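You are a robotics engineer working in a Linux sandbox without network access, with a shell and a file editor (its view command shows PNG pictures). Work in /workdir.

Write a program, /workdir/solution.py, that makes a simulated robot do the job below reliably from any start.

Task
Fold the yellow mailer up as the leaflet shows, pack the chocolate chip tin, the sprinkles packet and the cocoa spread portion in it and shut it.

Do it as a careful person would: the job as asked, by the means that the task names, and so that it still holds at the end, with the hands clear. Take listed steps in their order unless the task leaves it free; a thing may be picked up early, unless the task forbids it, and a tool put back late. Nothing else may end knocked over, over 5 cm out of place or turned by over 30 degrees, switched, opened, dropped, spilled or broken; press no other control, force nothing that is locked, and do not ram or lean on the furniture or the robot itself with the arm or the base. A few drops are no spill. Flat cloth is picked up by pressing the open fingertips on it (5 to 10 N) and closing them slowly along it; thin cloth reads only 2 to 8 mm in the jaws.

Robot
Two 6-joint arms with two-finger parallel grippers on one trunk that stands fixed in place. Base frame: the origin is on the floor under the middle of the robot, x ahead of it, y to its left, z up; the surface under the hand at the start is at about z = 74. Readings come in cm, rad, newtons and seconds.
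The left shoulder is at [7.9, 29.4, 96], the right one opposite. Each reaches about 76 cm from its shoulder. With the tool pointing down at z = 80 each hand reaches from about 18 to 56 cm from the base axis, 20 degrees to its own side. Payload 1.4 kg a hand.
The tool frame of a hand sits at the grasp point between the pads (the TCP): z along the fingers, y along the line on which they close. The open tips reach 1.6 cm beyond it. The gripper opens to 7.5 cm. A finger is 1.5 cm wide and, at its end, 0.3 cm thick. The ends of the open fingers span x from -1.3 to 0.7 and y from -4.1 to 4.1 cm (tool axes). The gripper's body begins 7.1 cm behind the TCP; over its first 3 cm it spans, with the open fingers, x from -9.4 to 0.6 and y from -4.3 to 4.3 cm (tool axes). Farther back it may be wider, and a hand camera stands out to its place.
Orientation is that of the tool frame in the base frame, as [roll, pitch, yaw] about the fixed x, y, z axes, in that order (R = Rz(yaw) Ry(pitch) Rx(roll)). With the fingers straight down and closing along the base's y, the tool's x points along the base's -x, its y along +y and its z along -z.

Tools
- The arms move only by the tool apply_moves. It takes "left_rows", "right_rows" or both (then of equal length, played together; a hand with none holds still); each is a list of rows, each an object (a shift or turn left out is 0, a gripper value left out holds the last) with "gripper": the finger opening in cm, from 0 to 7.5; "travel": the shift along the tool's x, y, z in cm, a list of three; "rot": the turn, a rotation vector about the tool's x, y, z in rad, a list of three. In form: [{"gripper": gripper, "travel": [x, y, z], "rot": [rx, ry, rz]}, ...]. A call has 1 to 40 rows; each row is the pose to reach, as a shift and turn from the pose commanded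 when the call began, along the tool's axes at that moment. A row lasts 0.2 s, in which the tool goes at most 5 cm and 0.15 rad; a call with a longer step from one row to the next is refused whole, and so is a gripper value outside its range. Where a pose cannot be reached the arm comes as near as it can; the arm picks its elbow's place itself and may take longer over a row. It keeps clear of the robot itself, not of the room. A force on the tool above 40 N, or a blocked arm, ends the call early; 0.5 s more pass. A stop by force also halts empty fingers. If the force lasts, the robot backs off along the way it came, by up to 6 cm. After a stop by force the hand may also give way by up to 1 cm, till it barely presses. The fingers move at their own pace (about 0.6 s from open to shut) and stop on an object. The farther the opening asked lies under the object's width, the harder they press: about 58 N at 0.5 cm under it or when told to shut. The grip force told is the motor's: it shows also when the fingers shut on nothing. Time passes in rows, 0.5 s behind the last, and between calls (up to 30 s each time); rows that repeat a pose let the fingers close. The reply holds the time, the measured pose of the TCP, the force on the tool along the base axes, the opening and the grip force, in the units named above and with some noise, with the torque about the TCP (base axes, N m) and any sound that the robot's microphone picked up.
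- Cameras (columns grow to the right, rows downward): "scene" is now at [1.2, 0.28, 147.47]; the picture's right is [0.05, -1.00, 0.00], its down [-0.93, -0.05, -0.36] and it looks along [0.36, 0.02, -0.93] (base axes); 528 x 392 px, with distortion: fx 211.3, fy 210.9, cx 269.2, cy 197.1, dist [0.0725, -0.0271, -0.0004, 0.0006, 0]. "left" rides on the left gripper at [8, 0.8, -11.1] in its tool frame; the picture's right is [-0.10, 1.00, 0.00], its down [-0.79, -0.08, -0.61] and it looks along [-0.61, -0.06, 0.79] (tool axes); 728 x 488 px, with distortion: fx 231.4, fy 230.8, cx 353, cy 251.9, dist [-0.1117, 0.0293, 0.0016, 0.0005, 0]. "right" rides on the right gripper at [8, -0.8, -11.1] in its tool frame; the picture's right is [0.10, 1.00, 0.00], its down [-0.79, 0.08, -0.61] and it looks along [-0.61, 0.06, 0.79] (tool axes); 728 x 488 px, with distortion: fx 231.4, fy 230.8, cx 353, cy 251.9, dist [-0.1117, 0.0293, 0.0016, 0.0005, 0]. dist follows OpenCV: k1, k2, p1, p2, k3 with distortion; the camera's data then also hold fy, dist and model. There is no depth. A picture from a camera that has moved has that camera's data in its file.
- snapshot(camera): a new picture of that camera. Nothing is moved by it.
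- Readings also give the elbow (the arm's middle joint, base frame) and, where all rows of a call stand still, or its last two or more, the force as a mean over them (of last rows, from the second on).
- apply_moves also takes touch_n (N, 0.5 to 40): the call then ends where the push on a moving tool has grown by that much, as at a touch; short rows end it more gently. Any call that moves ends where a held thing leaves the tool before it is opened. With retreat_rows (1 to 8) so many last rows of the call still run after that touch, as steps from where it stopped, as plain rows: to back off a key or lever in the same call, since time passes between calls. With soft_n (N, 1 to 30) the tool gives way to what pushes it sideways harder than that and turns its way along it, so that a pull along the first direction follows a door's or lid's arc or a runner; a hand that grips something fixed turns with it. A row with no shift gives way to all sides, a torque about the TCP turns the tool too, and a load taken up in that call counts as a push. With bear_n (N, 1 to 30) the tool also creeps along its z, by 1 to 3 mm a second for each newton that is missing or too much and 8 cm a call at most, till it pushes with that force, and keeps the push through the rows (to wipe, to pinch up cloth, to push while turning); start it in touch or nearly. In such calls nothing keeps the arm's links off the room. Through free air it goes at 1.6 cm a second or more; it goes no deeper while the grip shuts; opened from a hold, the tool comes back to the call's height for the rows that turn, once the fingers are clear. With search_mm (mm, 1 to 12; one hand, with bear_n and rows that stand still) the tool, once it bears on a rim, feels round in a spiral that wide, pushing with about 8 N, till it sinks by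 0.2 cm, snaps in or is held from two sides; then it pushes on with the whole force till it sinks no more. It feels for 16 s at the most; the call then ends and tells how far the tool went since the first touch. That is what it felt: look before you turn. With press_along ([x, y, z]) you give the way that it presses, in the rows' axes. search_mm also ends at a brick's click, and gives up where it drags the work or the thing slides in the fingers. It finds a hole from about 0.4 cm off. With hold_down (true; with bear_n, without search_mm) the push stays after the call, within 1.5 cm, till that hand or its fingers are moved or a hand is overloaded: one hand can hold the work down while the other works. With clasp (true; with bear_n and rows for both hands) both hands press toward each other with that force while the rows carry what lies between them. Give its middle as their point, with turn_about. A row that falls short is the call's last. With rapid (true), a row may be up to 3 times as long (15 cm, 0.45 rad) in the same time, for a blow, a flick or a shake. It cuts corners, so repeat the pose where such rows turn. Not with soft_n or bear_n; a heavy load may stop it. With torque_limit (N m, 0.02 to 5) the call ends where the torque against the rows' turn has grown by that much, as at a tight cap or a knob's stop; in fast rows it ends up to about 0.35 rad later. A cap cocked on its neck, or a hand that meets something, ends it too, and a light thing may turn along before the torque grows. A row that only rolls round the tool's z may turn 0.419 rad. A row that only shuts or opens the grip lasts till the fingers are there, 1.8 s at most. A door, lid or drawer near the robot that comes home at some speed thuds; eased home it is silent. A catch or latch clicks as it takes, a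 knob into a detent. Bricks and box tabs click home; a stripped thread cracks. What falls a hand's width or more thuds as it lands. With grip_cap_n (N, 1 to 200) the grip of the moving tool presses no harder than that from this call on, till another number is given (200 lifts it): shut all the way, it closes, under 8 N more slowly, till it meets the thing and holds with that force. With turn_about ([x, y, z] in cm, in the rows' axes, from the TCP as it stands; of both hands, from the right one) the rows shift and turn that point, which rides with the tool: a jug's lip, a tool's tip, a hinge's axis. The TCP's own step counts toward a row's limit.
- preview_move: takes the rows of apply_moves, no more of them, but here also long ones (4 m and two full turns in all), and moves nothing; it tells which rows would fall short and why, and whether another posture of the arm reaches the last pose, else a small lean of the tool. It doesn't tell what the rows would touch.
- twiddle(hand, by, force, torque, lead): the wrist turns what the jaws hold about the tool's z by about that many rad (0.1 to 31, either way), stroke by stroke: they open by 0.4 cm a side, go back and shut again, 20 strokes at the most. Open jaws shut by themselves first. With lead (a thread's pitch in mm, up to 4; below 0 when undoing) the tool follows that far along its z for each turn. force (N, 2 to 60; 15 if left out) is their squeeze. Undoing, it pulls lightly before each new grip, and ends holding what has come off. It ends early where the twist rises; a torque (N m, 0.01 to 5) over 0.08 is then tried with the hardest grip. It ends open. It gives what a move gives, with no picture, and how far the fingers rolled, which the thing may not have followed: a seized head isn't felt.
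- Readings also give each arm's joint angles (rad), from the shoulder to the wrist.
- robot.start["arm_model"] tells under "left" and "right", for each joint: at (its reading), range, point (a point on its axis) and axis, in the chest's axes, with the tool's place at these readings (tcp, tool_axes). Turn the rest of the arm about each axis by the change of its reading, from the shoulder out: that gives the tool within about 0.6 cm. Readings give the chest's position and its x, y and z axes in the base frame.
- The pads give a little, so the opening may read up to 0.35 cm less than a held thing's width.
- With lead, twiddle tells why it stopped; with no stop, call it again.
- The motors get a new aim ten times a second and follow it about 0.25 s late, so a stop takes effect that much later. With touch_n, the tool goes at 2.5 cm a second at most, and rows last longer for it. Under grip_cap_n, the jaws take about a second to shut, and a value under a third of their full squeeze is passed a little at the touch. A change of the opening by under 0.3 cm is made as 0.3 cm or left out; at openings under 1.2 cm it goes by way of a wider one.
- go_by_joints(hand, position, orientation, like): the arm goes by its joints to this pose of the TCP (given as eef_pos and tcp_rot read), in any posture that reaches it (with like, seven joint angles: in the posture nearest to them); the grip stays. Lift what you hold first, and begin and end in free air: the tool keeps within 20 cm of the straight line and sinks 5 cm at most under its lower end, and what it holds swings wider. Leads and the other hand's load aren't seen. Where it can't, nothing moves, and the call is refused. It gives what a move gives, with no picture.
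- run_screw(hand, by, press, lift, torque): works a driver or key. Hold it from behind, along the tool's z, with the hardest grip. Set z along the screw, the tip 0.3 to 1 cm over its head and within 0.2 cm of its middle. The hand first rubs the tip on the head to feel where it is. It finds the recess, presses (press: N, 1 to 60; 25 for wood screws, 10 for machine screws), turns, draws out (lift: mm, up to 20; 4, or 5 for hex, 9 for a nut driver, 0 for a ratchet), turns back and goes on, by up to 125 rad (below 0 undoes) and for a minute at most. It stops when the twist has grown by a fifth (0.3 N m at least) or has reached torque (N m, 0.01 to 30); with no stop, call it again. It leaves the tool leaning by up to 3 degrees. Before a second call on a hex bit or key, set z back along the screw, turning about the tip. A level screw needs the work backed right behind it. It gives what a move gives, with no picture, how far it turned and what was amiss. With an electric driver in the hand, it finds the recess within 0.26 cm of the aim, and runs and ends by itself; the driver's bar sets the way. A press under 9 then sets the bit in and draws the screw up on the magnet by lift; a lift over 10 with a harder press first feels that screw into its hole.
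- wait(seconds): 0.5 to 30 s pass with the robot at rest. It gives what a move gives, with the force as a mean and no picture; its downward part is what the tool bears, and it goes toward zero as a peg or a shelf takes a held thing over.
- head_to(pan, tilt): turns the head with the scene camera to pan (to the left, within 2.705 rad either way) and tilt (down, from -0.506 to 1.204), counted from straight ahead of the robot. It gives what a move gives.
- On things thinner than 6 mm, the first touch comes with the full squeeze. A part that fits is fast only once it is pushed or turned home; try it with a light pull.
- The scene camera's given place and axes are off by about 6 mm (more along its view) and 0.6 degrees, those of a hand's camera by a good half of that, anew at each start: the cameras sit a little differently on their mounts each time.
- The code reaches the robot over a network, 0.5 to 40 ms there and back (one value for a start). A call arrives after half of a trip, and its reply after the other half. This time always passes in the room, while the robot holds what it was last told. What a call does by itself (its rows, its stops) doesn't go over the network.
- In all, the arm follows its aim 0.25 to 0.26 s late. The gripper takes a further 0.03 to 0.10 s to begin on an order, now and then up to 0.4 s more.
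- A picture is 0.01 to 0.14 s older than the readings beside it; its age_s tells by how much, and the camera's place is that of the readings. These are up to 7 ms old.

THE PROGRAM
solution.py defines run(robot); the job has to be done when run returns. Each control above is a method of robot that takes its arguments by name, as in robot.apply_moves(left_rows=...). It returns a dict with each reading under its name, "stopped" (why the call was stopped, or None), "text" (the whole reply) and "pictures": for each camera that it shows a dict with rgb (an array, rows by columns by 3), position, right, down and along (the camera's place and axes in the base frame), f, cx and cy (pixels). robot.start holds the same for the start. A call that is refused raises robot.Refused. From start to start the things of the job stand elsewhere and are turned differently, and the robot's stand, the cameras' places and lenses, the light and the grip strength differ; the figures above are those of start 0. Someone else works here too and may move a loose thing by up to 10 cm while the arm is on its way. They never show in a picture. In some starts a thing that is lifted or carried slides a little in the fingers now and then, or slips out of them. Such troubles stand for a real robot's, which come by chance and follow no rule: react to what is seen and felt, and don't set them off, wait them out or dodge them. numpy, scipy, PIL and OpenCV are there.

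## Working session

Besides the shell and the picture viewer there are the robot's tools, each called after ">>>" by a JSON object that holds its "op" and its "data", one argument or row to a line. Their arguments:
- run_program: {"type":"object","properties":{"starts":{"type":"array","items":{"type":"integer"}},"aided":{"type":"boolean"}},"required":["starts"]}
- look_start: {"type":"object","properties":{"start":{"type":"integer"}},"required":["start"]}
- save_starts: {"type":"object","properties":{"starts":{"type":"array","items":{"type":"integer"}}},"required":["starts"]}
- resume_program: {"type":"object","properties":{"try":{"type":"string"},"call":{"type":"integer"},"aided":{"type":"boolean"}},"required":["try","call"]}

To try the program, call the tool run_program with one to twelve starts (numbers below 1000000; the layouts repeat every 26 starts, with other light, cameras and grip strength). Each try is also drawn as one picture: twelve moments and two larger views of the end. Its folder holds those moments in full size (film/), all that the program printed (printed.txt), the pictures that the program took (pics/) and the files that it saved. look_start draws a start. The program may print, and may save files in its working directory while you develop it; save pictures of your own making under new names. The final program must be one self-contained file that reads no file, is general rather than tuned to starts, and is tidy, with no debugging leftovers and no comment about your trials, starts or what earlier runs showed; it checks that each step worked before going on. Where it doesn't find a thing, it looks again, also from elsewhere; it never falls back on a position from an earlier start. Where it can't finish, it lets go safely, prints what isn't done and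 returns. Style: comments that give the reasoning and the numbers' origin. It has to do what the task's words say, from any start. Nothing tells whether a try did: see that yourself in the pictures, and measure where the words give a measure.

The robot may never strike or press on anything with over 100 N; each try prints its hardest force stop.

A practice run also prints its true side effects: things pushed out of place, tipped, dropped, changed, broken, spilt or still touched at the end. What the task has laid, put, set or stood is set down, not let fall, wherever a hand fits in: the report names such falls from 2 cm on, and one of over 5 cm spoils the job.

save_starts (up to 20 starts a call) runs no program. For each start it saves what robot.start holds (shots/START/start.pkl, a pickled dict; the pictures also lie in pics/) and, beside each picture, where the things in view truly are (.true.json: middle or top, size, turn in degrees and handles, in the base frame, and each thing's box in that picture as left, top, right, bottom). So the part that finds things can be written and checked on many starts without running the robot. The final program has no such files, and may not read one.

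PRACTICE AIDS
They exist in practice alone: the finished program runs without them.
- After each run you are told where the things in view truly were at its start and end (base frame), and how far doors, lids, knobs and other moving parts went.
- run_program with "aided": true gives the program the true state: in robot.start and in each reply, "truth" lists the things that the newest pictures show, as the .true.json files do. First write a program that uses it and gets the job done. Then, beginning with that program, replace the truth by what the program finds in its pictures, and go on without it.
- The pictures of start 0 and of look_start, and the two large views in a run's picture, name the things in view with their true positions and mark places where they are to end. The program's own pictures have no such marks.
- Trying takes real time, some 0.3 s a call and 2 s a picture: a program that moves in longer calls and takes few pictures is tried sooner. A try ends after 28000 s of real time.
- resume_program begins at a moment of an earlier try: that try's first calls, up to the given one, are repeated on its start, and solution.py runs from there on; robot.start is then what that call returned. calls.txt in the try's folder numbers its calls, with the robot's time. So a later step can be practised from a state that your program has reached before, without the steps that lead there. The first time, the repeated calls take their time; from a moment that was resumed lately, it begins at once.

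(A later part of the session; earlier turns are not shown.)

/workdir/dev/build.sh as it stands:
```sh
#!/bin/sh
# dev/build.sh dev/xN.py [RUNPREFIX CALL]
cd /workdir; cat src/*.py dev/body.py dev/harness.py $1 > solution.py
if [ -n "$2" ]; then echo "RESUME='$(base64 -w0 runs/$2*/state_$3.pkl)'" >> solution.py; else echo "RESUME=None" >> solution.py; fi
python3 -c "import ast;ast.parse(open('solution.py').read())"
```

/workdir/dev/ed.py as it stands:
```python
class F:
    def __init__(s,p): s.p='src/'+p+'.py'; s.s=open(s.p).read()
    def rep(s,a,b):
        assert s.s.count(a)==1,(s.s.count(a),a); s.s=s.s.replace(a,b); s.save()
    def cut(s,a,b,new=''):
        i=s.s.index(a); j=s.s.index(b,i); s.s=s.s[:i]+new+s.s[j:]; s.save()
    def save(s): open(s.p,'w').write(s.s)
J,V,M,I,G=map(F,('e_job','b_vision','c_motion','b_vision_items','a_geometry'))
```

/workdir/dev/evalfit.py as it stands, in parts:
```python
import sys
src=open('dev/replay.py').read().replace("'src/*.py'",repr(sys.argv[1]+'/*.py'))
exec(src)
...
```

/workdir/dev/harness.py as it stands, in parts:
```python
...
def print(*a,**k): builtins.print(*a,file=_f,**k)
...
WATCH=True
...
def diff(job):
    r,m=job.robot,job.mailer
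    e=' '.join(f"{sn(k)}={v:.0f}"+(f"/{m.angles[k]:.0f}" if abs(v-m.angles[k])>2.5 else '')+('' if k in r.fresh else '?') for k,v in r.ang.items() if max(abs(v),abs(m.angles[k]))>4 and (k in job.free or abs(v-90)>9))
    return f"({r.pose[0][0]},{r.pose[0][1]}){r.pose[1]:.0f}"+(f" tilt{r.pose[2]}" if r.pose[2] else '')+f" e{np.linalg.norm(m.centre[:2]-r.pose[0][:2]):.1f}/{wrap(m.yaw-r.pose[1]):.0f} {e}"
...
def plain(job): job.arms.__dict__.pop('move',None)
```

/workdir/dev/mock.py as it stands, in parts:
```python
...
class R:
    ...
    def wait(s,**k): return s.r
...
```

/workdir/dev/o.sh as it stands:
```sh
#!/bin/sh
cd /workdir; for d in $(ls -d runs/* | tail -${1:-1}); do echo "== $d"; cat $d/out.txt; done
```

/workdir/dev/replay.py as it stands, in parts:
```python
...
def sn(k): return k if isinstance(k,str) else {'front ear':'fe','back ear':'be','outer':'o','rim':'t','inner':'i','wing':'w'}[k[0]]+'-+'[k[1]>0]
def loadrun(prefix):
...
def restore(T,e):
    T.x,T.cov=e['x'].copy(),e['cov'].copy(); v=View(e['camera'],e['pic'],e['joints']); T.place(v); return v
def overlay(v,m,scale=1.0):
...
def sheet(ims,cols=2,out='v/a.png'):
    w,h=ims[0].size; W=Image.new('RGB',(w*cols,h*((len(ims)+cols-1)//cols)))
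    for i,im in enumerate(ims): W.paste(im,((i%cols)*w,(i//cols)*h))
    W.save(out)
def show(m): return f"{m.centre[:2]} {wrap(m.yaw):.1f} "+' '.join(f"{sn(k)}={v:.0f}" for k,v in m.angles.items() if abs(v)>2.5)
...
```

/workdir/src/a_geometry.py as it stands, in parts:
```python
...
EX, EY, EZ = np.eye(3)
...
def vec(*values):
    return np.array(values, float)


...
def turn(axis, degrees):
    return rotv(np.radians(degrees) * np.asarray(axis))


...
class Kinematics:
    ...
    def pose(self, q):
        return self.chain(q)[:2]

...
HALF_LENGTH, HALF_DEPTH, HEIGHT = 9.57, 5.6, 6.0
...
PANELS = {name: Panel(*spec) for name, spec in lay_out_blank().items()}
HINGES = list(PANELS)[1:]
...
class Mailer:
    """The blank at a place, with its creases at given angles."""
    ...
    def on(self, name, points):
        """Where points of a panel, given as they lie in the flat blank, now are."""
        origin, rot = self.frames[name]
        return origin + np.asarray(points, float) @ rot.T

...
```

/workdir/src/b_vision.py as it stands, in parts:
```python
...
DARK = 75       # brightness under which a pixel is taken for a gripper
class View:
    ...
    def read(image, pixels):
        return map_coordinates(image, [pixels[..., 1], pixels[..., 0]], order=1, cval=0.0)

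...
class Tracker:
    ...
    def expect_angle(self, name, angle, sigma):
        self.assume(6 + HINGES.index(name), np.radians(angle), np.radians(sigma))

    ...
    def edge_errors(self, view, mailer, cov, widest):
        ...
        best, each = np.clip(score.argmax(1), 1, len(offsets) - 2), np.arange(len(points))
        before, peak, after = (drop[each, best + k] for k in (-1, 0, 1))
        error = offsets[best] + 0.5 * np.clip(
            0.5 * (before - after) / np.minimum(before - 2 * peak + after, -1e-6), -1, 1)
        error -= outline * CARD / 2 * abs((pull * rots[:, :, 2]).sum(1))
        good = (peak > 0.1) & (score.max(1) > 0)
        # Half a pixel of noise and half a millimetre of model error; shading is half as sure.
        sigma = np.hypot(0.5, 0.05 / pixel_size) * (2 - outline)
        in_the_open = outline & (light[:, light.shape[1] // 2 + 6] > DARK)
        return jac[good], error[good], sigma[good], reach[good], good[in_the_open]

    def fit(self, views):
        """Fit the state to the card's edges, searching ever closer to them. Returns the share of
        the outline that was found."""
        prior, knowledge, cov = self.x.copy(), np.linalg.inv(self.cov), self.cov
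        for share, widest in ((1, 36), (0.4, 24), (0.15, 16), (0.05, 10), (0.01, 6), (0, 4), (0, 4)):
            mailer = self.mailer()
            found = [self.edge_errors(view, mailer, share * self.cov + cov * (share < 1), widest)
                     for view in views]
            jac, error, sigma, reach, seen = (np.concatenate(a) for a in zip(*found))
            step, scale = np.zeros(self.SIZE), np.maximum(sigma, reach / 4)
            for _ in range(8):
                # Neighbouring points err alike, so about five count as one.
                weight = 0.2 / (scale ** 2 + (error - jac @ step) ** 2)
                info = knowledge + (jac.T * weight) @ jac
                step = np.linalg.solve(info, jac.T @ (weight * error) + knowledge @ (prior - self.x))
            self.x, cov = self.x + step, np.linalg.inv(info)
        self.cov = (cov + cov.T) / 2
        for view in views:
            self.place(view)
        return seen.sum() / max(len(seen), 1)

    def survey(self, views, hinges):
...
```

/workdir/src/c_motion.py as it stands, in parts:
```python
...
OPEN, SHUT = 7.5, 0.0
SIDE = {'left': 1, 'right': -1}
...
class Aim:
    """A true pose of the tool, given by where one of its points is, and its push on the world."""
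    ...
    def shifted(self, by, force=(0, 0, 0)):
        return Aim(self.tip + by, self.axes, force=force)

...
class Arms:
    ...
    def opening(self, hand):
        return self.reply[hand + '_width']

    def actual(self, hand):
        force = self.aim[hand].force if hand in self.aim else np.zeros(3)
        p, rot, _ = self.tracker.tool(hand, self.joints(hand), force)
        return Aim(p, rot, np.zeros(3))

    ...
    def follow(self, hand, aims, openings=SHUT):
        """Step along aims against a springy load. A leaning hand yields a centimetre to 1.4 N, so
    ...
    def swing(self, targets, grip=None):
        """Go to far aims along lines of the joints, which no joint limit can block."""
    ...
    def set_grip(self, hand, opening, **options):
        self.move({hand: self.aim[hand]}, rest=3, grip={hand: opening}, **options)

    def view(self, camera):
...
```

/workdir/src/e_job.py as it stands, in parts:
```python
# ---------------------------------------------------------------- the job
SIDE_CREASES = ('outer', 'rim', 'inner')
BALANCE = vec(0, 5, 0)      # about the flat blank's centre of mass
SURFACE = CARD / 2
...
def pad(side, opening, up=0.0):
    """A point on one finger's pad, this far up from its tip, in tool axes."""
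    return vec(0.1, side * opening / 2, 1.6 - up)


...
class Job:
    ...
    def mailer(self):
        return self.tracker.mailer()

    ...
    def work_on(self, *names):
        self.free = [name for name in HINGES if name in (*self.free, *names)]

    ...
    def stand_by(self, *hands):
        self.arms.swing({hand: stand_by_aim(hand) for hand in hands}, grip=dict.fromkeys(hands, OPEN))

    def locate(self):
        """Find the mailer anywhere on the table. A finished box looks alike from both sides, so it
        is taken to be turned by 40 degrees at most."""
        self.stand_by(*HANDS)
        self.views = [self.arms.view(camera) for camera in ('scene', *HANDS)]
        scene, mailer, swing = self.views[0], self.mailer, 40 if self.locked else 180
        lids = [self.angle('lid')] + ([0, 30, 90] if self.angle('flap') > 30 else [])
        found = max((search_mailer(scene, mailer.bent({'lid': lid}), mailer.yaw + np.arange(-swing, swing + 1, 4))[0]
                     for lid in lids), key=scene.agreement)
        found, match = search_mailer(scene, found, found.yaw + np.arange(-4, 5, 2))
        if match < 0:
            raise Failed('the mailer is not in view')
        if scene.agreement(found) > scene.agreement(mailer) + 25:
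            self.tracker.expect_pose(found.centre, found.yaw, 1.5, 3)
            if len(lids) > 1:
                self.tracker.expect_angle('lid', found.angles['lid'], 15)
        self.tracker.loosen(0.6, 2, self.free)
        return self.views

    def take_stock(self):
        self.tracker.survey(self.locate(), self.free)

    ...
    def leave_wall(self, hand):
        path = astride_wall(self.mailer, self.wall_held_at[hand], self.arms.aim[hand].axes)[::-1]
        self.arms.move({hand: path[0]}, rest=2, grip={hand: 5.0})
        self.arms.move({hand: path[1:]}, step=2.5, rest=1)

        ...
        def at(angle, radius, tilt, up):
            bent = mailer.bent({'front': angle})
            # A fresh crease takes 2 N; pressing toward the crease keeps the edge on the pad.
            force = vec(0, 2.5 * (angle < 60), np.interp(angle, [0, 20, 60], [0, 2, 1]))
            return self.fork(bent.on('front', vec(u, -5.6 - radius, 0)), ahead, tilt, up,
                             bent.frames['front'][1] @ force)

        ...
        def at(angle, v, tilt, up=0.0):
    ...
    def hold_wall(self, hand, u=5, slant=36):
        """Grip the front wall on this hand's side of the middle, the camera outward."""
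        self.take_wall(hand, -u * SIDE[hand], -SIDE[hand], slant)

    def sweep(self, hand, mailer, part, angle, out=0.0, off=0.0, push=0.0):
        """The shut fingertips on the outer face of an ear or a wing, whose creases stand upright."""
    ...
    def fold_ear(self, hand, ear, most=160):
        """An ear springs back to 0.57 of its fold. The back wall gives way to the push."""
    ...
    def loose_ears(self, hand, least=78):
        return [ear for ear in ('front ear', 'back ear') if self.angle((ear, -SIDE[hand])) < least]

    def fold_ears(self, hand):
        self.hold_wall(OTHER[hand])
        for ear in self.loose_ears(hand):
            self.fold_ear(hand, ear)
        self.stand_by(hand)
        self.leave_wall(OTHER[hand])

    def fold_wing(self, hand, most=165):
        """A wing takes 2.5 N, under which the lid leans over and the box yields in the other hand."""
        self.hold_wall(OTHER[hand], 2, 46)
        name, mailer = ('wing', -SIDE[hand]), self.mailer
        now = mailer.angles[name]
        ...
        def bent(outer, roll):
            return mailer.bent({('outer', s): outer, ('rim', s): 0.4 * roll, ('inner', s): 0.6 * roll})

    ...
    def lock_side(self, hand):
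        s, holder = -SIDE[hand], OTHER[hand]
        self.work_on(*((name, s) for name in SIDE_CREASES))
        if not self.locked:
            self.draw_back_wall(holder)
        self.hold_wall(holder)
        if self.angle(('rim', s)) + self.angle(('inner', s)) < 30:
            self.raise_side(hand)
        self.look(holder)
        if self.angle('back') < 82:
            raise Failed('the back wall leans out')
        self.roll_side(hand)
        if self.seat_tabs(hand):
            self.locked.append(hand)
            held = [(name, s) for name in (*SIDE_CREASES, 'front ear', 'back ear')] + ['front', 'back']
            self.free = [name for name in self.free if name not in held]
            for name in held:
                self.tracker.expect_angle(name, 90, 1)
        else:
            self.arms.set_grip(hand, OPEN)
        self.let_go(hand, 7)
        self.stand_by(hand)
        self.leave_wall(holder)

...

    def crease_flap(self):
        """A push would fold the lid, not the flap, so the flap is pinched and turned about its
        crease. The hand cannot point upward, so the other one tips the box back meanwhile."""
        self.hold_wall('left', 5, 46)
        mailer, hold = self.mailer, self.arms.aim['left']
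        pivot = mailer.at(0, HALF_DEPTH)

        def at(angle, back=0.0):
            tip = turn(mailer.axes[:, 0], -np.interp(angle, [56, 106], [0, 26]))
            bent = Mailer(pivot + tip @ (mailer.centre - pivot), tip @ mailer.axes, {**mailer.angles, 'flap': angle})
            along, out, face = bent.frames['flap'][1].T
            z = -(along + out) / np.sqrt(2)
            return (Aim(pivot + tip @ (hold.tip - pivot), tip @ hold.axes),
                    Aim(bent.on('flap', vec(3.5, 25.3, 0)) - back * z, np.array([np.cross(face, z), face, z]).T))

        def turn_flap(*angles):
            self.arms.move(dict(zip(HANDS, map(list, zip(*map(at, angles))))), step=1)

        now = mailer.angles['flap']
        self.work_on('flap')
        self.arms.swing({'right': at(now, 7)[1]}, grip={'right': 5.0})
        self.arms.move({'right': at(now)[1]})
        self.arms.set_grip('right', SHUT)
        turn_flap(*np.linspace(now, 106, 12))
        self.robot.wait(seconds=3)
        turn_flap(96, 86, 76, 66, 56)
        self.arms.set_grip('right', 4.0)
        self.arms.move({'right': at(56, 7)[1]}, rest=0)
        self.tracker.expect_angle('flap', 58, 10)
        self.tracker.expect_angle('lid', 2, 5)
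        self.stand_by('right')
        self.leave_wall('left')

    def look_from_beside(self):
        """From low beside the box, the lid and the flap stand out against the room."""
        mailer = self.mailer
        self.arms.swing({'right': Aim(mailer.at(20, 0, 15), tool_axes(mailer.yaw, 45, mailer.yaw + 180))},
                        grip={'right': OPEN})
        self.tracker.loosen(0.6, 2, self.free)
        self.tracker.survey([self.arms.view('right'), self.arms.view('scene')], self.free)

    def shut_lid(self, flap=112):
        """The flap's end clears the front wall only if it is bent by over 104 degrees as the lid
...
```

>>> {"op": "resume_program", "data": {
  "try": "073_start61",
  "call": 189,
  "aided": true
}}

```text
start 61: the program ran to its end; ended at 434 s after 29 calls; force stops 0; side effects: tb box front is still touched; picture: runs/076_start61/film.png
truly, at the start (base frame, cm): yellow mailer middle [53.5, 5.2, 74.1], turned 39.0 degrees; chocolate chip tin middle [64.8, -13.2, 75.1], turned 2.0 degrees; yellow mailer inside top [53.2, 5.5, 74.2], turned 39.0 degrees; sprinkles packet middle [47.8, -22.1, 75.0], turned -26.0 degrees; cocoa spread portion middle [61.6, 29.9, 74.9], turned -148.0 degrees; yellow mailer left inner wall middle [38.7, -6.8, 74.1], turned to -0.0 degrees (shut 90.0, open 0.0); yellow mailer left wall top middle [41.2, -4.8, 74.1], turned to -0.0 degrees (shut 90.0, open 0.0); yellow mailer left lid wing middle [34.0, 11.6, 74.1], turned to 0.0 degrees (shut 90.0, open 0.0); yellow mailer left front ear middle [49.6, -8.8, 74.1], turned to -0.0 degrees (shut 90.0, open 0.0); yellow mailer left outer wall middle [43.7, -2.8, 74.1], turned to -0.0 degrees (shut 90.0, open 0.0); yellow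 mailer tuck flap middle [37.5, 24.8, 74.1], turned to 0.0 degrees (shut 90.0, open 0.0); yellow mailer lid middle [42.6, 18.4, 74.1], turned to -0.0 degrees (shut 90.0, open 0.0); yellow mailer left back ear middle [39.0, 4.2, 74.1], turned to 0.0 degrees (shut 90.0, open 0.0); yellow mailer back wall middle [48.0, 11.9, 74.1], turned to -0.0 degrees (shut 90.0, open 0.0); yellow mailer right lid wing middle [51.1, 25.5, 74.1], turned to 0.0 degrees (shut 90.0, open 0.0); yellow mailer front wall middle [58.9, -1.4, 74.1], turned to 0.0 degrees (shut 90.0, open 0.0)
truly, at the end (base frame, cm): yellow mailer middle [45.5, -0.2, 74.2], turned -91.0 degrees; chocolate chip tin middle [47.4, -40.9, 75.1], turned -12.0 degrees; yellow mailer inside top [45.9, -0.2, 74.3], turned -91.0 degrees; sprinkles packet middle [59.1, -41.0, 75.0], turned -105.0 degrees; cocoa spread portion middle [47.2, 41.3, 74.9], turned -75.0 degrees; yellow mailer right wall top middle [45.2, -16.0, 74.3], turned to -0.2 degrees (shut 90.0, open 0.0); yellow mailer right inner wall middle [45.1, -19.2, 74.4], turned to 0.1 degrees (shut 90.0, open 0.0); yellow mailer left front ear middle [40.0, 11.8, 76.9], turned to -0.8 degrees (shut 90.0, open 0.0); yellow mailer front wall middle [39.8, 0.0, 77.1], turned to 89.6 degrees (shut 90.0, open 0.0); yellow mailer right outer wall middle [45.2, -12.8, 74.3], turned to 0.0 degrees (shut 90.0, open 0.0); yellow mailer right back ear middle [49.1, -9.3, 77.6], turned to 95.6 degrees (shut 90.0, open 0.0); yellow mailer left outer wall middle [45.7, 12.4, 74.1], turned to 0.5 degrees (shut 90.0, open 0.0); yellow mailer right front ear middle [42.1, -9.2, 77.1], turned to 94.6 degrees (shut 90.0, open 0.0); yellow mailer right lid wing middle [53.3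, -11.2, 85.7], turned to 0.1 degrees (shut 90.0, open 0.0); yellow mailer left wall top middle [45.8, 15.7, 74.1], turned to -0.1 degrees (shut 90.0, open 0.0); yellow mailer back wall middle [51.7, -0.3, 77.2], turned to 77.4 degrees (shut 90.0, open 0.0)
truly, parts that move: yellow mailer left inner wall turns from 90 (shut) to 0 (open) degrees: -0 at the start, -0 to 0.1 on the way, 0.1 at the end; yellow mailer left wall top turns from 90 (shut) to 0 (open) degrees: -0 at the start, -0.1 to -0 on the way, -0.1 at the end; yellow mailer left lid wing turns from 90 (shut) to 0 (open) degrees: 0 at the start, 0 to 0.5 on the way, 0.5 at the end; yellow mailer left front ear turns from 90 (shut) to 0 (open) degrees: -0 at the start, -0.8 to -0 on the way, -0.8 at the end; yellow mailer left outer wall turns from 90 (shut) to 0 (open) degrees: -0 at the start, -0 to 0.5 on the way, 0.5 at the end; yellow mailer tuck flap turns from 90 (shut) to 0 (open) degrees: 0 at the start, 0 to 1.1 on the way, 1.1 at the end; yellow mailer lid turns from 90 (shut) to 0 (open) degrees: -0 at the start, -0 to 0.1 on the way, 0.1 at the end; yellow mailer left back ear turns from 90 (shut) to 0 (open) degrees: 0 at the start, -22 to 0 on the way, -21.8 at the end
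```

```bash
cd /workdir; sh dev/o.sh 1 | sed 's/ f \[[^]]*\]//; s/ w [0-9.]*//'
```

```text
== runs/076_start61
  200 r uvz [16.34  2.29  3.51] err [ 0.05 -0.2  -0.09] F [-2  1  0] be+=-22 back=87 [45.3, -0.1] -91.0 
  202 r uvz [17.93  8.03  4.11] err [-0.04 -0.2  -0.08] F [-3  1  1] be+=-22 back=87 [45.3, -0.1] -91.0 
  204 r uvz [18.47  9.4   4.23] err [ 0.05 -0.25 -0.1 ] F [-2  2  0] be+=-22 back=87 [45.3, -0.1] -91.0 
  206 r uvz [13.36  7.43  1.27] err [ 0.18 -0.14 -0.19] F [-3  0  0] be+=-5 back=87 [45.3, -0.1] -91.0 
  208 r uvz [12.66  2.95  1.43] err [-0.06 -0.22 -0.48] F [ 2 -1 -1] be+=46 back=87 [45.3, -0.2] -91.0 
  210 r uvz [9.1  2.35 3.51] err [-0.07 -0.24 -0.15] F [ 2  0 -2] be+=98 back=87 [45.3, -0.1] -91.0 
  212 r uvz [6.01 5.18 3.23] err [-0.32  0.01 -0.31] F [-2 -1  1] be+=166 back=77 [45.5, -0.2] -91.0 1
  215 r uvz [11.24  2.24  2.67] err [-0.06 -0.14 -0.09] F [-1  1  1] be+=96 back=77 [45.5, -0.2] -91.0 1
  217 r uvz [15.86  3.99  2.59] err [-0.02 -0.06 -0.09] F [-4  2  2] be+=96 back=77 [45.5, -0.2] -91.0 1
(45.5,-0.2)-91 tilt1 e0.6/0 be-=-22? back=77 front=90 be+=96/98 fe+=95/90
```

```bash
cd /workdir && cat > /tmp/e.py <<'E'
exec(open('dev/ed.py').read())
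V.rep("""        in_the_open = outline & (light[:, light.shape[1] // 2 + 6] > DARK)
        return jac[good], error[good], sigma[good], reach[good], good[in_the_open]
""","""        bare = light[:, light.shape[1] // 2 + 6] > DARK
        return jac[good], error[good], sigma[good], reach[good], np.c_[good, outline, owner][bare]
""")
V.rep('''        """Fit the state to the card's edges, searching ever closer to them. Returns the share of
        the outline that was found."""''','''        """Fit the state to the card's edges, searching ever closer to them. Returns the share that
        was found of the whole outline, or of one panel's edges."""''')
V.rep("def fit(self, views):","def fit(self, views, panel=None):")
V.rep("""        return seen.sum() / max(len(seen), 1)
""","""        good, outline, owner = seen.T
        good = good[owner == list(PANELS).index(panel) if panel else outline > 0]
        return good.sum() / (len(good) + 5)

    def choose(self, views, name, angles):
        \"\"\"Fit a crease from each of these angles in turn, until most of its panel's edges are found.\"\"\"
        x, cov, fits = self.x, self.cov, []
        for angle in angles:
            self.x, self.cov = x.copy(), cov.copy()
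            self.expect_angle(name, angle, 12)
            fits.append((self.fit(views, name), self.x, self.cov))
            if fits[-1][0] > 0.5:
                break
        _, self.x, self.cov = max(fits, key=lambda fit: fit[0])
""")
E
python3 /tmp/e.py; cat > /tmp/a.py <<'E'
exec(open('dev/replay.py').read())
for d in sorted(glob.glob('runs/07[13]_*')):
    T,log=loadrun(d[5:])
    if d[5:]=='071_start1': continue
    out=[]
    for e in log:
        for name in [(k,s) for k in('front ear','back ear') for s in (1,-1)]:
            i=6+HINGES.index(name)
            if abs(e['x'][i]-np.radians(88))<1e-6 and e['camera']!='scene':
                res=[]
                for a in (88,50,15,-20):
                    v=restore(T,e); T.expect_angle(name,a,12); s=T.fit([v],name); res.append(f"{T.mailer().angles[name]:.0f}:{s:.2f}")
                print(d[5:],sn(name),round(e['ang'][name]),'|',*res)
E
python3 /tmp/a.py
```

```text
071_start14 fe+ 94 | 92:0.37 48:0.17 15:0.03 -10:0.32
071_start14 be+ 22 | 89:0.20 49:0.05 25:0.76 -20:0.00
071_start14 be+ 22 | 96:0.37 29:0.75 25:0.80 -26:0.06
071_start14 be+ 22 | 88:0.24 45:0.29 26:0.74 -20:0.00
071_start14 be+ 91 | 94:0.79 55:0.28 15:0.00 -20:0.00
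071_start14 fe- 90 | 88:0.48 50:0.17 15:0.07 -16:0.20
071_start14 be- 88 | 91:0.84 53:0.40 15:0.00 -20:0.00
071_start17 fe+ 89 | 88:0.31 51:0.23 14:0.07 -6:0.35
071_start17 be+ 23 | 93:0.17 44:0.05 25:0.76 -20:0.00
071_start17 be+ 86 | 89:0.88 57:0.62 15:0.00 -20:0.00
071_start17 fe- 89 | 88:0.50 52:0.20 14:0.07 -8:0.35
071_start17 be- 87 | 90:0.78 54:0.37 15:0.00 -20:0.00
071_start25 fe+ 94 | 93:0.41 49:0.20 18:0.10 -6:0.35
071_start25 be+ 23 | 88:0.18 52:0.05 26:0.67 -20:0.00
071_start25 be+ 88 | 92:0.88 55:0.64 15:0.00 -20:0.00
071_start25 fe- 87 | 86:0.57 56:0.32 13:0.07 -6:0.35
071_start25 be- 86 | 89:0.84 50:0.00 15:0.00 -20:0.00
071_start9 fe+ 91 | 89:0.61 49:0.42 14:0.07 -22:0.11
071_start9 be+ 23 | 88:0.23 55:0.12 26:0.67 -20:0.00
071_start9 be+ 89 | 93:0.78 55:0.45 15:0.00 -20:0.00
071_start9 fe- 94 | 92:0.72 53:0.46 20:0.15 -19:0.19
071_start9 be- 87 | 91:0.88 54:0.58 15:0.00 -20:0.00
073_start42 fe+ 92 | 90:0.33 52:0.17 12:0.07 -6:0.35
073_start42 be+ 98 | 101:0.79 49:0.34 15:0.03 -20:0.00
073_start42 fe- 85 | 83:0.41 56:0.23 14:0.10 -16:0.20
073_start42 be- 90 | 94:0.79 54:0.47 15:0.00 -20:0.00
073_start44 fe+ 91 | 89:0.44 53:0.24 15:0.07 -21:0.17
073_start44 be+ 97 | 100:0.85 49:0.37 15:0.03 -20:0.00
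073_start44 fe- 90 | 88:0.31 51:0.17 15:0.07 -6:0.35
073_start44 be- 90 | 93:0.86 50:0.00 15:0.00 -20:0.00
073_start45 fe+ 95 | 93:0.43 52:0.20 18:0.10 -14:0.30
073_start45 be+ 96 | 100:0.83 48:0.44 14:0.03 -20:0.00
073_start45 fe- 92 | 91:0.34 55:0.21 13:0.07 -8:0.35
073_start45 be- 90 | 94:0.78 53:0.38 15:0.00 -20:0.00
073_start50 fe+ 92 | 90:0.29 48:0.17 20:0.11 -17:0.21
073_start50 be+ 99 | 101:0.81 50:0.30 15:0.03 -20:0.00
073_start50 fe- 88 | 86:0.39 56:0.17 11:0.07 -6:0.35
073_start50 be- 89 | 93:0.85 53:0.13 15:0.00 -20:0.00
073_start53 fe+ 91 | 89:0.35 52:0.18 20:0.10 -8:0.39
073_start53 be+ 22 | 88:0.20 48:0.10 23:0.82 -20:0.00
073_start53 fe- 92 | 90:0.33 46:0.22 14:0.05 -8:0.39
073_start53 be- 4 | 97:0.15 51:0.05 5:0.83 -19:0.04
073_start53 be- 87 | 89:0.80 55:0.29 15:0.00 -20:0.00
073_start58 fe+ 96 | 93:0.76 49:0.44 13:0.07 -22:0.17
073_start58 be+ 96 | 101:0.61 51:0.31 15:0.03 -20:0.00
073_start58 fe- 90 | 88:0.42 50:0.23 15:0.10 -7:0.37
073_start58 be- 91 | 95:0.83 50:0.00 15:0.00 -20:0.00
073_start61 fe+ 93 | 91:0.70 54:0.42 20:0.03 -20:0.17
073_start61 be+ 25 | 88:0.11 53:0.12 26:0.58 -20:0.00
073_start61 be+ 94 | 98:0.74 48:0.36 13:0.06 -20:0.00
073_start61 fe- 94 | 92:0.59 51:0.40 20:0.10 -20:0.24
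073_start61 be- 88 | 90:0.76 52:0.38 15:0.00 -20:0.00
073_start62 fe+ 91 | 90:0.31 53:0.17 12:0.07 -7:0.29
073_start62 be+ 99 | 103:0.56 49:0.35 15:0.00 -20:0.00
073_start62 fe- 90 | 88:0.31 54:0.23 13:0.07 -6:0.35
073_start62 be- 90 | 93:0.88 50:0.00 15:0.00 -20:0.00
```

```bash
cd /workdir && cat > /tmp/a.py <<'E'
exec(open('dev/replay.py').read())
for d in sorted(glob.glob('runs/073_*')):
    T,log=loadrun(d[5:]); out=[]
    for e in log:
        for s in (1,-1):
            i=6+HINGES.index(('back ear',s)); name=('front ear',s)
            if abs(e['x'][i]-np.radians(88))<1e-6 and e['camera']!='scene':
                out.append(f"| {e['ang'][name]:.0f}")
                for a in (88,15):
                    v=restore(T,e); T.expect_angle(name,a,12); sh=T.fit([v],name); out.append(f"{T.mailer().angles[name]:.0f}:{sh:.2f}")
    print(d[5:],*out)
E
python3 /tmp/a.py; cat > /tmp/a.py <<'E'
exec(open('dev/replay.py').read())
ims=[]
T,log=loadrun('073_start50')
for e in log:
    if e['n']>=439:
        v=restore(T,e); print(e['n'],e['camera'],show(T.mailer()).split('fe+')[0],{sn(k):round(e['ang'][k]) for k in ('lid','flap',('wing',1),('wing',-1))},e['pose'])
        if e['camera']=='right' and len(ims)<2: T.fit([v]); ims.append(overlay(v,T.mailer(),.8))
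sheet(ims)
E
python3 /tmp/a.py
```

```text
073_start42 | 92 85:0.71 16:0.28 | 85 84:0.86 15:0.30
073_start44 | 91 86:0.79 15:0.28 | 90 89:0.79 16:0.29
073_start45 | 95 89:0.75 16:0.26 | 92 89:0.81 15:0.30
073_start50 | 92 85:0.73 15:0.30 | 88 87:0.82 16:0.26
073_start53 | 91 85:0.52 15:0.27 | 92 92:0.71 16:0.29 | 92 90:0.84 15:0.28
073_start58 | 96 88:0.55 15:0.30 | 90 88:0.81 15:0.30
073_start61 | 93 90:0.61 14:0.28 | 93 89:0.83 16:0.27 | 94 92:0.82 14:0.30
073_start62 | 91 84:0.63 15:0.28 | 90 89:0.82 15:0.30
439 right [41.68  0.56] -94.4 front=90 back=89 flap=58  {'lid': 3, 'flap': 53, 'w+': 94, 'w-': 98} ([41.5, 0.8, 74.1], -94.0, 0)
441 right [41.41  0.74] -94.6 front=90 back=89 lid=4 flap=50  {'lid': 3, 'flap': 50, 'w+': 94, 'w-': 98} ([41.5, 0.8, 74.1], -94.0, 0)
442 scene [41.41  0.74] -94.6 front=90 back=89 lid=4 flap=50  {'lid': 3, 'flap': 50, 'w+': 94, 'w-': 98} ([41.5, 0.8, 74.1], -94.0, 0)
476 right [41.43  0.84] -94.6 front=90 back=90 lid=88 flap=90  {'lid': 56, 'flap': 46, 'w+': 94, 'w-': 98} ([37.0, 1.8, 74.1], -104.0, 0)
477 scene [41.43  0.84] -94.6 front=90 back=90 lid=88 flap=90  {'lid': 56, 'flap': 46, 'w+': 94, 'w-': 98} ([37.0, 1.8, 74.1], -104.0, 0)
479 scene [40.4   1.17] -95.7 front=90 back=90 lid=87 flap=13  {'lid': 56, 'flap': 46, 'w+': 94, 'w-': 98} ([37.0, 1.8, 74.1], -104.0, 0)
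480 left [40.4   1.17] -95.7 front=90 back=90 lid=87 flap=13  {'lid': 56, 'flap': 46, 'w+': 94, 'w-': 98} ([37.0, 1.8, 74.1], -104.0, 0)
481 right [40.4   1.17] -95.7 front=90 back=90 lid=87 flap=13  {'lid': 56, 'flap': 46, 'w+': 94, 'w-': 98} ([37.0, 1.8, 74.1], -104.0, 0)
483 right [36.84  1.7 ] -103.7 front=90 back=90 lid=58 flap=17  {'lid': 56, 'flap': 46, 'w+': 94, 'w-': 98} ([37.0, 1.8, 74.1], -104.0, 0)
484 scene [36.84  1.7 ] -103.7 front=90 back=90 lid=58 flap=17  {'lid': 56, 'flap': 46, 'w+': 94, 'w-': 98} ([37.0, 1.8, 74.1], -104.0, 0)
506 right [36.84  1.79] -103.3 front=90 back=90 lid=88 flap=90  {'lid': 56, 'flap': 46, 'w+': 94, 'w-': 98} ([39.2, 1.1, 74.1], -96.0, 0)
507 scene [36.84  1.79] -103.3 front=90 back=90 lid=88 flap=90  {'lid': 56, 'flap': 46, 'w+': 94, 'w-': 98} ([39.2, 1.1, 74.1], -96.0, 0)
509 scene [39.12  0.97] -96.8 front=90 back=90 lid=98 flap=90  {'lid': 56, 'flap': 46, 'w+': 94, 'w-': 98} ([39.2, 1.1, 74.1], -96.0, 0)
510 left [39.12  0.97] -96.8 front=90 back=90 lid=98 flap=90  {'lid': 56, 'flap': 46, 'w+': 94, 'w-': 98} ([39.2, 1.1, 74.1], -96.0, 0)
511 right [39.12  0.97] -96.8 front=90 back=90 lid=98 flap=90  {'lid': 56, 'flap': 46, 'w+': 94, 'w-': 98} ([39.2, 1.1, 74.1], -96.0, 0)
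```

View /workdir/v/a.png

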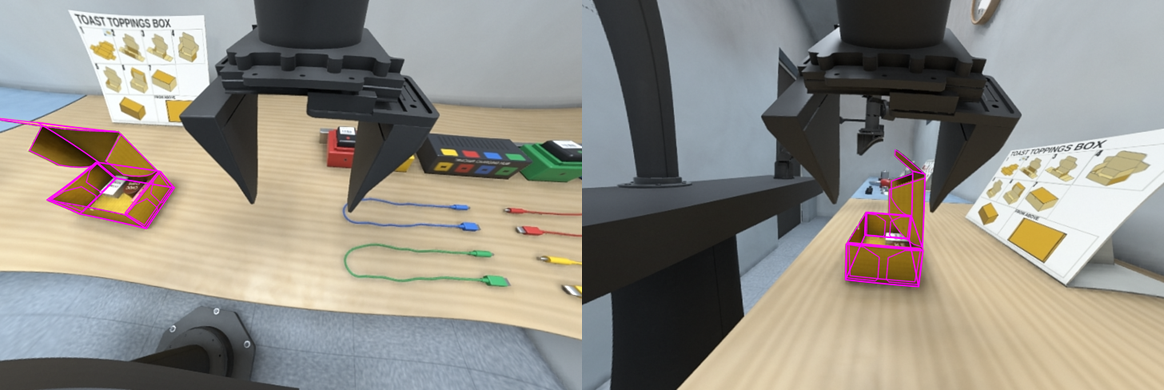

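```bash
cd /workdir && cat > /tmp/e.py <<'E'
exec(open('dev/ed.py').read())
J.rep("""            self.fold_ear(hand, ear)
        self.stand_by(hand)
""","""            self.fold_ear(hand, ear)
        # Only from close by do the ears show against the card behind them.
        self.arms.swing({hand: self.sweep(hand, self.mailer, 'back ear', 85, 6).shifted(EZ)})
        views = [self.arms.view(hand)]
        for ear in EARS:
            self.tracker.choose(views, (ear, -SIDE[hand]), (88, 15, -20))
        self.stand_by(hand)
""")
J.rep("for ear in ('front ear', 'back ear') if self.angle","for ear in EARS if self.angle")
J.rep("(*SIDE_CREASES, 'front ear', 'back ear')","SIDE_CREASES + EARS")
J.rep("SIDE_CREASES = ('outer', 'rim', 'inner')\n","SIDE_CREASES, EARS = ('outer', 'rim', 'inner'), ('front ear', 'back ear')\n")
J.rep("""Find the mailer anywhere on the table. A finished box looks alike from both sides, so it
        is taken to be turned by 40 degrees at most.""","""Find the mailer anywhere on the table. With its ears in, it looks much alike from both
        sides, and is taken to have turned by 40 degrees at most.""")
J.rep("        scene, mailer, swing = self.views[0], self.mailer, 40 if self.locked else 180\n","        scene, mailer = self.views[0], self.mailer\n        swing = 40 if self.angle(('front ear', 1)) > 45 else 180\n")
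E
python3 /tmp/e.py; cat > dev/x1.py <<'E'
def trial(job):
    global WATCH; WATCH=False
    A,r=job.arms,job.robot; mv=A.move
    def move(*a,**k):
        mv(*a,**k); A.view('scene'); a=A.actual('right'); m=job.mailer
        print(r.n,((a.tip-m.centre)@m.axes).round(1),((a.tip-A.aim['right'].tip)@m.axes).round(1),(A.aim['right'].force@m.axes).round(1),A.opening('right'),*[round(r.ang[n]) for n in('lid','flap')],r.pose[0][:2],r.pose[1],r.pose[2] or '')
    A.move=move
    job.shut_lid(); print(diff(job))
E
sh dev/build.sh dev/x1.py 073_start50 439
```

```text
(no output)
```

>>> {"op": "resume_program", "data": {
  "try": "073_start50",
  "call": 439,
  "aided": true
}}

```text
start 50: the program ran to its end; ended at 948 s after 71 calls; force stops 0; side effects: none; picture: runs/077_start50/film.png
truly, at the start (base frame, cm): yellow mailer middle [45.4, 12.5, 74.1], turned 69.0 degrees; chocolate chip tin middle [44.5, -27.1, 75.1], turned 114.0 degrees; yellow mailer inside top [45.0, 12.6, 74.2], turned 69.0 degrees; sprinkles packet middle [56.6, -4.0, 75.0], turned 176.0 degrees; cocoa spread portion middle [41.8, 38.6, 74.9], turned -86.0 degrees; yellow mailer left inner wall middle [38.6, -5.2, 74.1], turned to 0.0 degrees (shut 90.0, open 0.0); yellow mailer left wall top middle [39.7, -2.3, 74.1], turned to 0.0 degrees (shut 90.0, open 0.0); yellow mailer left outer wall middle [40.9, 0.7, 74.1], turned to -0.0 degrees (shut 90.0, open 0.0); yellow mailer left back ear middle [33.3, 4.5, 74.1], turned to 0.0 degrees (shut 90.0, open 0.0); yellow mailer lid middle [29.5, 18.7, 74.1], turned to -0.0 degrees (shut 90.0, open 0.0); yellow mailer right lid wing middle [33.3, 29.0, 74.1], turned to 0.0 degrees (shut 90.0, open 0.0); yellow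 mailer left lid wing middle [25.4, 8.4, 74.1], turned to 0.0 degrees (shut 90.0, open 0.0); yellow mailer back wall middle [37.4, 15.6, 74.1], turned to -0.0 degrees (shut 90.0, open 0.0); yellow mailer left front ear middle [49.0, -1.6, 74.1], turned to -0.0 degrees (shut 90.0, open 0.0); yellow mailer tuck flap middle [21.8, 21.6, 74.1], turned to -0.0 degrees (shut 90.0, open 0.0); yellow mailer right back ear middle [41.8, 26.6, 74.1], turned to 0.0 degrees (shut 90.0, open 0.0)
truly, at the end (base frame, cm): yellow mailer middle [36.8, 1.8, 74.1], turned -102.0 degrees; chocolate chip tin middle [39.4, 0.5, 75.3], turned 87.0 degrees; yellow mailer inside top [37.2, 1.7, 74.2], turned -102.0 degrees; sprinkles packet middle [37.9, -3.7, 75.2], turned 78.0 degrees; cocoa spread portion middle [40.5, 6.6, 75.1], turned -102.0 degrees; yellow mailer right wall top middle [34.9, -7.4, 80.1], turned to 85.7 degrees (shut 90.0, open 0.0); yellow mailer right lid wing middle [34.6, -6.5, 81.3], turned to 94.3 degrees (shut 90.0, open 0.0); yellow mailer right back ear middle [37.9, -8.0, 76.9], turned to 89.5 degrees (shut 90.0, open 0.0); yellow mailer right outer wall middle [34.9, -7.6, 77.1], turned to 89.6 degrees (shut 90.0, open 0.0); yellow mailer right inner wall middle [35.0, -7.1, 77.2], turned to 94.1 degrees (shut 90.0, open 0.0); yellow mailer right front ear middle [31.9, -6.8, 76.9], turned to 89.5 degrees (shut 90.0, open 0.0); yellow mailer lid middle [37.7, 1.6, 83.1], turned to 55.8 degrees (shut 90.0, open 0.0); yellow mailer back wall middle [42.2, 0.7, 77.1], turned to 91.3 degrees (shut 90.0, open 0.0); yellow mailer tuck flap middle [30.6, 3.1, 85.5], turned to 45.6 degrees (shut 90.0, open 0.0); yellow mailer front wall middle [31.4, 2.9, 77.1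], turned to 90.9 degrees (shut 90.0, open 0.0); yellow mailer left lid wing middle [38.1, 10.2, 81.3], turned to 97.6 degrees (shut 90.0, open 0.0)
truly, parts that move: yellow mailer left inner wall turns from 90 (shut) to 0 (open) degrees: 0 at the start, 0 to 108.8 on the way, 95.1 at the end; yellow mailer left wall top turns from 90 (shut) to 0 (open) degrees: 0 at the start, -0.1 to 99.8 on the way, 84.7 at the end; yellow mailer left outer wall turns from 90 (shut) to 0 (open) degrees: -0 at the start, -0 to 90.5 on the way, 89.6 at the end; yellow mailer left back ear turns from 90 (shut) to 0 (open) degrees: 0 at the start, -27.2 to 155.9 on the way, 89.5 at the end; yellow mailer lid turns from 90 (shut) to 0 (open) degrees: -0 at the start, -3.3 to 87.8 on the way, 55.8 at the end; yellow mailer right lid wing turns from 90 (shut) to 0 (open) degrees: 0 at the start, -0.5 to 168.5 on the way, 94.3 at the end; yellow mailer left lid wing turns from 90 (shut) to 0 (open) degrees: 0 at the start, 0 to 171.8 on the way, 97.6 at the end; yellow mailer back wall turns from 90 (shut) to 0 (open) degrees: -0 at the start, -0.1 to 160.6 on the way, 91.3 at the end
```

```bash
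cd /workdir; sh dev/o.sh 1
```

```text
== runs/077_start50
441 [20.  -0.2 14.6] [ 0.  -0.2 -0.4] [0. 0. 0.] 7.5 3 50 [41.5, 0.8] -94.0 
445 [ 0.7  4.3 22. ] [ 0.1 -0.1 -0.4] [0. 0. 0.] 3.7 3 50 [41.5, 0.8] -94.0 
447 [ 0.7  4.4 20.1] [ 0.1 -0.1 -0.3] [0. 0. 0.] 3.7 3 50 [41.5, 0.8] -94.0 
449 [ 0.7  4.5 19.9] [-0.   0.2 -0.1] [-0.1  0.1  0.3] 4.19 3 53 [41.5, 0.8] -94.0 
451 [ 0.8  4.1 18.7] [ 0.1  0.  -0.3] [-0.1 -0.2 -0.4] 4.7 8 60 [41.5, 0.8] -94.0 
453 [ 0.8  4.  17.8] [ 0.1  0.2 -0.2] [-0.2  0.  -0.7] 4.99 11 62 [41.5, 0.8] -94.0 
455 [ 0.7  3.8 17.2] [0.  0.2 0.1] [-0.3  0.  -0.9] 4.99 14 66 [41.5, 0.8] -94.0 
457 [ 0.5  3.5 16.5] [-0.2  0.1  0.3] [-0.3 -0.1 -1.1] 4.99 18 66 [41.5, 0.8] -94.0 
459 [ 0.5  3.1 15.3] [-0.1 -0.1 -0.1] [-0.2 -0.1 -1.6] 4.7 21 58 [40.2, 0.9] -96.0 
461 [ 1.   2.7 14.1] [ 0.3  0.  -0.6] [-0.  -0.2 -1.7] 4.7 13 57 [38.1, 1.2] -98.0 
463 [ 1.   2.2 13.6] [ 0.3 -0.1 -0.8] [-0.3 -0.7 -1.4] 4.1 15 57 [38.1, 1.1] -98.0 
465 [ 0.6  1.4 13.9] [-0.1 -0.3 -0.2] [-0.7 -0.6 -0.6] 4.1 11 57 [37.0, 1.7] -101.0 
467 [ 0.5  1.3 13.9] [-0.1  0.1  0. ] [-0.6 -0.3 -0.4] 4.1 13 57 [37.0, 1.7] -101.0 
469 [ 0.5  0.8 13.8] [-0.2  0.2  0.3] [-0.5 -0.4 -0.4] 4.1 17 57 [37.0, 1.7] -101.0 
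471 [ 0.5  0.2 13.5] [-0.2  0.1  0.3] [-0.3 -0.6 -0.5] 4.1 21 57 [37.0, 1.7] -101.0 
473 [ 0.5 -0.2 13.2] [-0.2  0.2  0.4] [-0.1 -0.7 -0.7] 4.1 25 57 [37.0, 1.7] -101.0 
475 [ 0.5 -0.7 12.8] [-0.2  0.1  0.5] [ 0.1 -0.9 -1. ] 4.1 31 57 [37.0, 1.7] -101.0 
477 [ 0.6 -1.4 11.9] [-0.1 -0.2  0.1] [ 0.3 -1.  -1.3] 4.1 40 57 [37.0, 1.7] -101.0 
479 [ 0.5 -1.9 11.5] [-0.1 -0.2  0.1] [ 0.4 -0.9 -1.2] 4.1 45 57 [37.0, 1.7] -101.0 
481 [ 0.6 -2.2 10.9] [-0.1 -0.2  0.1] [ 0.6 -0.6 -1.1] 4.1 51 57 [37.0, 1.7] -101.0 
483 [ 0.6 -2.5 10.5] [-0.1 -0.1  0.2] [ 0.6 -0.5 -1.3] 4.1 58 57 [37.0, 1.7] -101.0 
485 [ 0.7 -2.7  9.9] [ 0.  -0.1  0.2] [ 0.7 -0.3 -1.5] 4.1 64 57 [37.0, 1.7] -101.0 
487 [ 0.8 -3.2  8.6] [ 0.2 -0.3 -0.5] [ 0.7 -0.2 -1.7] 4.1 76 57 [37.0, 1.7] -101.0 
489 [ 0.8 -3.4  8.1] [ 0.1 -0.3 -0.4] [ 0.5  0.1 -1.2] 4.1 83 57 [37.0, 1.7] -101.0 
491 [ 0.8 -3.2  7.9] [ 0.2  0.  -0. ] [ 0.4  0.4 -0.8] 4.1 87 56 [37.0, 1.7] -101.0 
493 [ 0.9 -2.9  8. ] [0.3 0.7 0.3] [ 0.3  0.8 -1.6] 4.69 86 55 [37.0, 1.8] -101.0 
495 [ 0.6 -4.   7.8] [-0.1  0.4  0.4] [-0.   0.1 -1.9] 5.98 87 54 [36.8, 1.8] -102.0 
497 [ 0.5 -4.3  7.4] [-0.2  0.4  0.3] [ 0.1 -0.3 -2.3] 5.98 87 53 [36.8, 1.8] -102.0 
499 [ 0.1 -4.4  7.4] [-0.6  0.4  0.9] [ 0.3 -0.6 -2.6] 5.98 88 51 [36.8, 1.8] -102.0 
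501 [-0.4 -4.4  7.3] [-1.1  0.4  1.5] [ 0.8 -1.  -3.5] 5.97 88 48 [36.8, 1.8] -102.0 
503 [-0.3 -4.2  7.3] [-0.9  0.6  1.5] [-0.   1.4 -7.9] 5.97 88 44 [36.8, 1.8] -102.0 
506 [ 0.7 -4.8 18. ] [0.  0.  0.2] [0. 0. 0.] 5.98 56 46 [36.8, 1.8] -102.0 
508 [20.1 -0.1 14.8] [ 0.1 -0.1 -0.2] [0. 0. 0.] 7.49 56 46 [36.8, 1.8] -102.0 
(36.8,1.8)-102 e3.2/5 lid=56/87 w+=94/97 w-=98/100 flap=46/22
```

```bash
cd /workdir && cat > /tmp/e.py <<'E'
exec(open('dev/ed.py').read())
J.cut("    def crease_flap(self):","    def look_from_beside(self):",'''    def crease_flap(self):
        """A push would fold the lid, not the flap, so the flap is pinched and turned about its
        crease. The hand cannot point upward, so the other one tips the box back meanwhile. Past a
        right angle a push runs down the lid, and the upper finger goes on alone."""
        self.hold_wall('left', 5, 46)
        mailer, hold = self.mailer, self.arms.aim['left']
        pivot, now = mailer.at(0, HALF_DEPTH), mailer.angles['flap']

        def tipped(angle):
            tip = turn(mailer.axes[:, 0], -np.interp(angle, [56, 106], [0, 26]))
            return (Mailer(pivot + tip @ (mailer.centre - pivot), tip @ mailer.axes, {**mailer.angles, 'flap': angle}),
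                    Aim(pivot + tip @ (hold.tip - pivot), tip @ hold.axes))

        def pinch(angle, back=0.0):
            box, _ = tipped(angle)
            along, out, face = box.frames['flap'][1].T
            z = -(along + out) / np.sqrt(2)
            return Aim(box.on('flap', vec(3.5, 25.3, 0)) - back * z, np.array([np.cross(face, z), face, z]).T)

        def push(angle):
            box = tipped(106)[0].bent({'flap': angle})
            return Aim(box.on('flap', vec(3.5, 26.6, -SURFACE)), pinch(106).axes, pad(-1, 2.5),
                       2.2 * box.frames['flap'][1][:, 2])

        self.work_on('flap')
        self.arms.swing({'right': pinch(now, 7)}, grip={'right': 5.0})
        self.arms.move({'right': pinch(now)})
        self.arms.set_grip('right', SHUT)
        angles = np.linspace(now, 106, 12)
        self.arms.move({'left': [tipped(a)[1] for a in angles], 'right': [pinch(a) for a in angles]}, step=1)
        self.arms.follow('right', [push(a) for a in (94, 100, 106, 110)], 2.5)
        self.robot.wait(seconds=6)
        self.arms.move({'left': [tipped(85)[1], hold], 'right': [pinch(85), pinch(56)]}, grip={'right': 4.0})
        self.arms.move({'right': pinch(56, 7)}, rest=0)
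        self.tracker.expect_angle('flap', 64, 8)
        self.tracker.expect_angle('lid', 2, 5)
        self.stand_by('right')
        self.leave_wall('left')

''')
E
python3 /tmp/e.py; python3 dev/mock.py 4 9 | cut -c1-20,150-400; cat > dev/x1.py <<'E'
def trial(job):
    global WATCH; WATCH=False
    A,r=job.arms,job.robot; mv=A.move
    def move(*a,**k):
        mv(*a,**k)
        if 'right' not in a[0]: return
        A.view('scene'); a=A.actual('right'); m=job.mailer
        print(r.n,((a.tip-m.centre)@m.axes).round(1),((a.tip-A.aim['right'].tip)@m.axes).round(1)[1:],(A.aim['right'].force@m.axes).round(1)[1:],A.opening('right'),*[round(r.ang[n]) for n in('lid','flap')],r.pose[0][:2],r.pose[1],r.pose[2] or '')
    A.move=move
    job.crease_flap(); plain(job); job.take_stock(); print(diff(job)); A.move=move
    job.shut_lid(); print(diff(job))
E
sh dev/build.sh dev/x1.py 073_start50 420
```

```text
4 25 295 choc:30/-2/
9 40 305 choc:45/2/5
```

>>> {"op": "resume_program", "data": {
  "try": "073_start50",
  "call": 420,
  "aided": true
}}

```text
start 50: the program ran to its end; ended at 954 s after 104 calls; force stops 0; side effects: none; picture: runs/078_start50/film.png
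truly, at the start (base frame, cm): yellow mailer middle [45.4, 12.5, 74.1], turned 69.0 degrees; chocolate chip tin middle [44.5, -27.1, 75.1], turned 114.0 degrees; yellow mailer inside top [45.0, 12.6, 74.2], turned 69.0 degrees; sprinkles packet middle [56.6, -4.0, 75.0], turned 176.0 degrees; cocoa spread portion middle [41.8, 38.6, 74.9], turned -86.0 degrees; yellow mailer left inner wall middle [38.6, -5.2, 74.1], turned to 0.0 degrees (shut 90.0, open 0.0); yellow mailer left wall top middle [39.7, -2.3, 74.1], turned to 0.0 degrees (shut 90.0, open 0.0); yellow mailer left outer wall middle [40.9, 0.7, 74.1], turned to -0.0 degrees (shut 90.0, open 0.0); yellow mailer left back ear middle [33.3, 4.5, 74.1], turned to 0.0 degrees (shut 90.0, open 0.0); yellow mailer lid middle [29.5, 18.7, 74.1], turned to -0.0 degrees (shut 90.0, open 0.0); yellow mailer right lid wing middle [33.3, 29.0, 74.1], turned to 0.0 degrees (shut 90.0, open 0.0); yellow mailer left lid wing middle [25.4, 8.4, 74.1], turned to 0.0 degrees (shut 90.0, open 0.0); yellow mailer back wall middle [37.4, 15.6, 74.1], turned to -0.0 degrees (shut 90.0, open 0.0); yellow mailer left front ear middle [49.0, -1.6, 74.1], turned to -0.0 degrees (shut 90.0, open 0.0); yellow mailer tuck flap middle [21.8, 21.6, 74.1], turned to -0.0 degrees (shut 90.0, open 0.0); yellow mailer right back ear middle [41.8, 26.6, 74.1], turned to 0.0 degrees (shut 90.0, open 0.0)
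truly, at the end (base frame, cm): yellow mailer middle [36.7, 2.1, 74.1], turned -107.0 degrees; chocolate chip tin middle [39.2, 0.7, 75.3], turned 82.0 degrees; yellow mailer inside top [37.1, 2.0, 74.2], turned -107.0 degrees; sprinkles packet middle [37.1, -3.4, 75.2], turned 73.0 degrees; cocoa spread portion middle [40.7, 6.6, 75.1], turned -107.0 degrees; yellow mailer right wall top middle [34.0, -6.9, 80.1], turned to 85.7 degrees (shut 90.0, open 0.0); yellow mailer right lid wing middle [33.8, -6.1, 81.3], turned to 92.5 degrees (shut 90.0, open 0.0); yellow mailer right back ear middle [37.0, -7.7, 76.9], turned to 89.5 degrees (shut 90.0, open 0.0); yellow mailer right outer wall middle [33.9, -7.1, 77.1], turned to 89.6 degrees (shut 90.0, open 0.0); yellow mailer right inner wall middle [34.1, -6.6, 77.2], turned to 94.1 degrees (shut 90.0, open 0.0); yellow mailer lid middle [37.5, 1.9, 83.1], turned to 55.8 degrees (shut 90.0, open 0.0); yellow mailer back wall middle [42.0, 0.5, 77.1], turned to 91.3 degrees (shut 90.0, open 0.0); yellow mailer tuck flap middle [30.6, 3.9, 85.5], turned to 45.3 degrees (shut 90.0, open 0.0); yellow mailer front wall middle [31.4, 3.7, 77.1], turned to 90.9 degrees (shut 90.0, open 0.0); yellow mailer left lid wing middle [38.7, 10.3, 81.3], turned to 97.6 degrees (shut 90.0, open 0.0); yellow mailer left wall top middle [39.4, 11.1, 80.1], turned to 84.7 degrees (shut 90.0, open 0.0)
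truly, parts that move: yellow mailer left inner wall turns from 90 (shut) to 0 (open) degrees: 0 at the start, 0 to 108.8 on the way, 95.1 at the end; yellow mailer left wall top turns from 90 (shut) to 0 (open) degrees: 0 at the start, -0.1 to 99.8 on the way, 84.7 at the end; yellow mailer left outer wall turns from 90 (shut) to 0 (open) degrees: -0 at the start, -0 to 90.5 on the way, 89.6 at the end; yellow mailer left back ear turns from 90 (shut) to 0 (open) degrees: 0 at the start, -27.2 to 155.9 on the way, 89.5 at the end; yellow mailer lid turns from 90 (shut) to 0 (open) degrees: -0 at the start, -3.3 to 87.8 on the way, 55.8 at the end; yellow mailer right lid wing turns from 90 (shut) to 0 (open) degrees: 0 at the start, -0.5 to 168.5 on the way, 92.5 at the end; yellow mailer left lid wing turns from 90 (shut) to 0 (open) degrees: 0 at the start, 0 to 171.8 on the way, 97.6 at the end; yellow mailer back wall turns from 90 (shut) to 0 (open) degrees: -0 at the start, -0.1 to 160.6 on the way, 91.3 at the end
```

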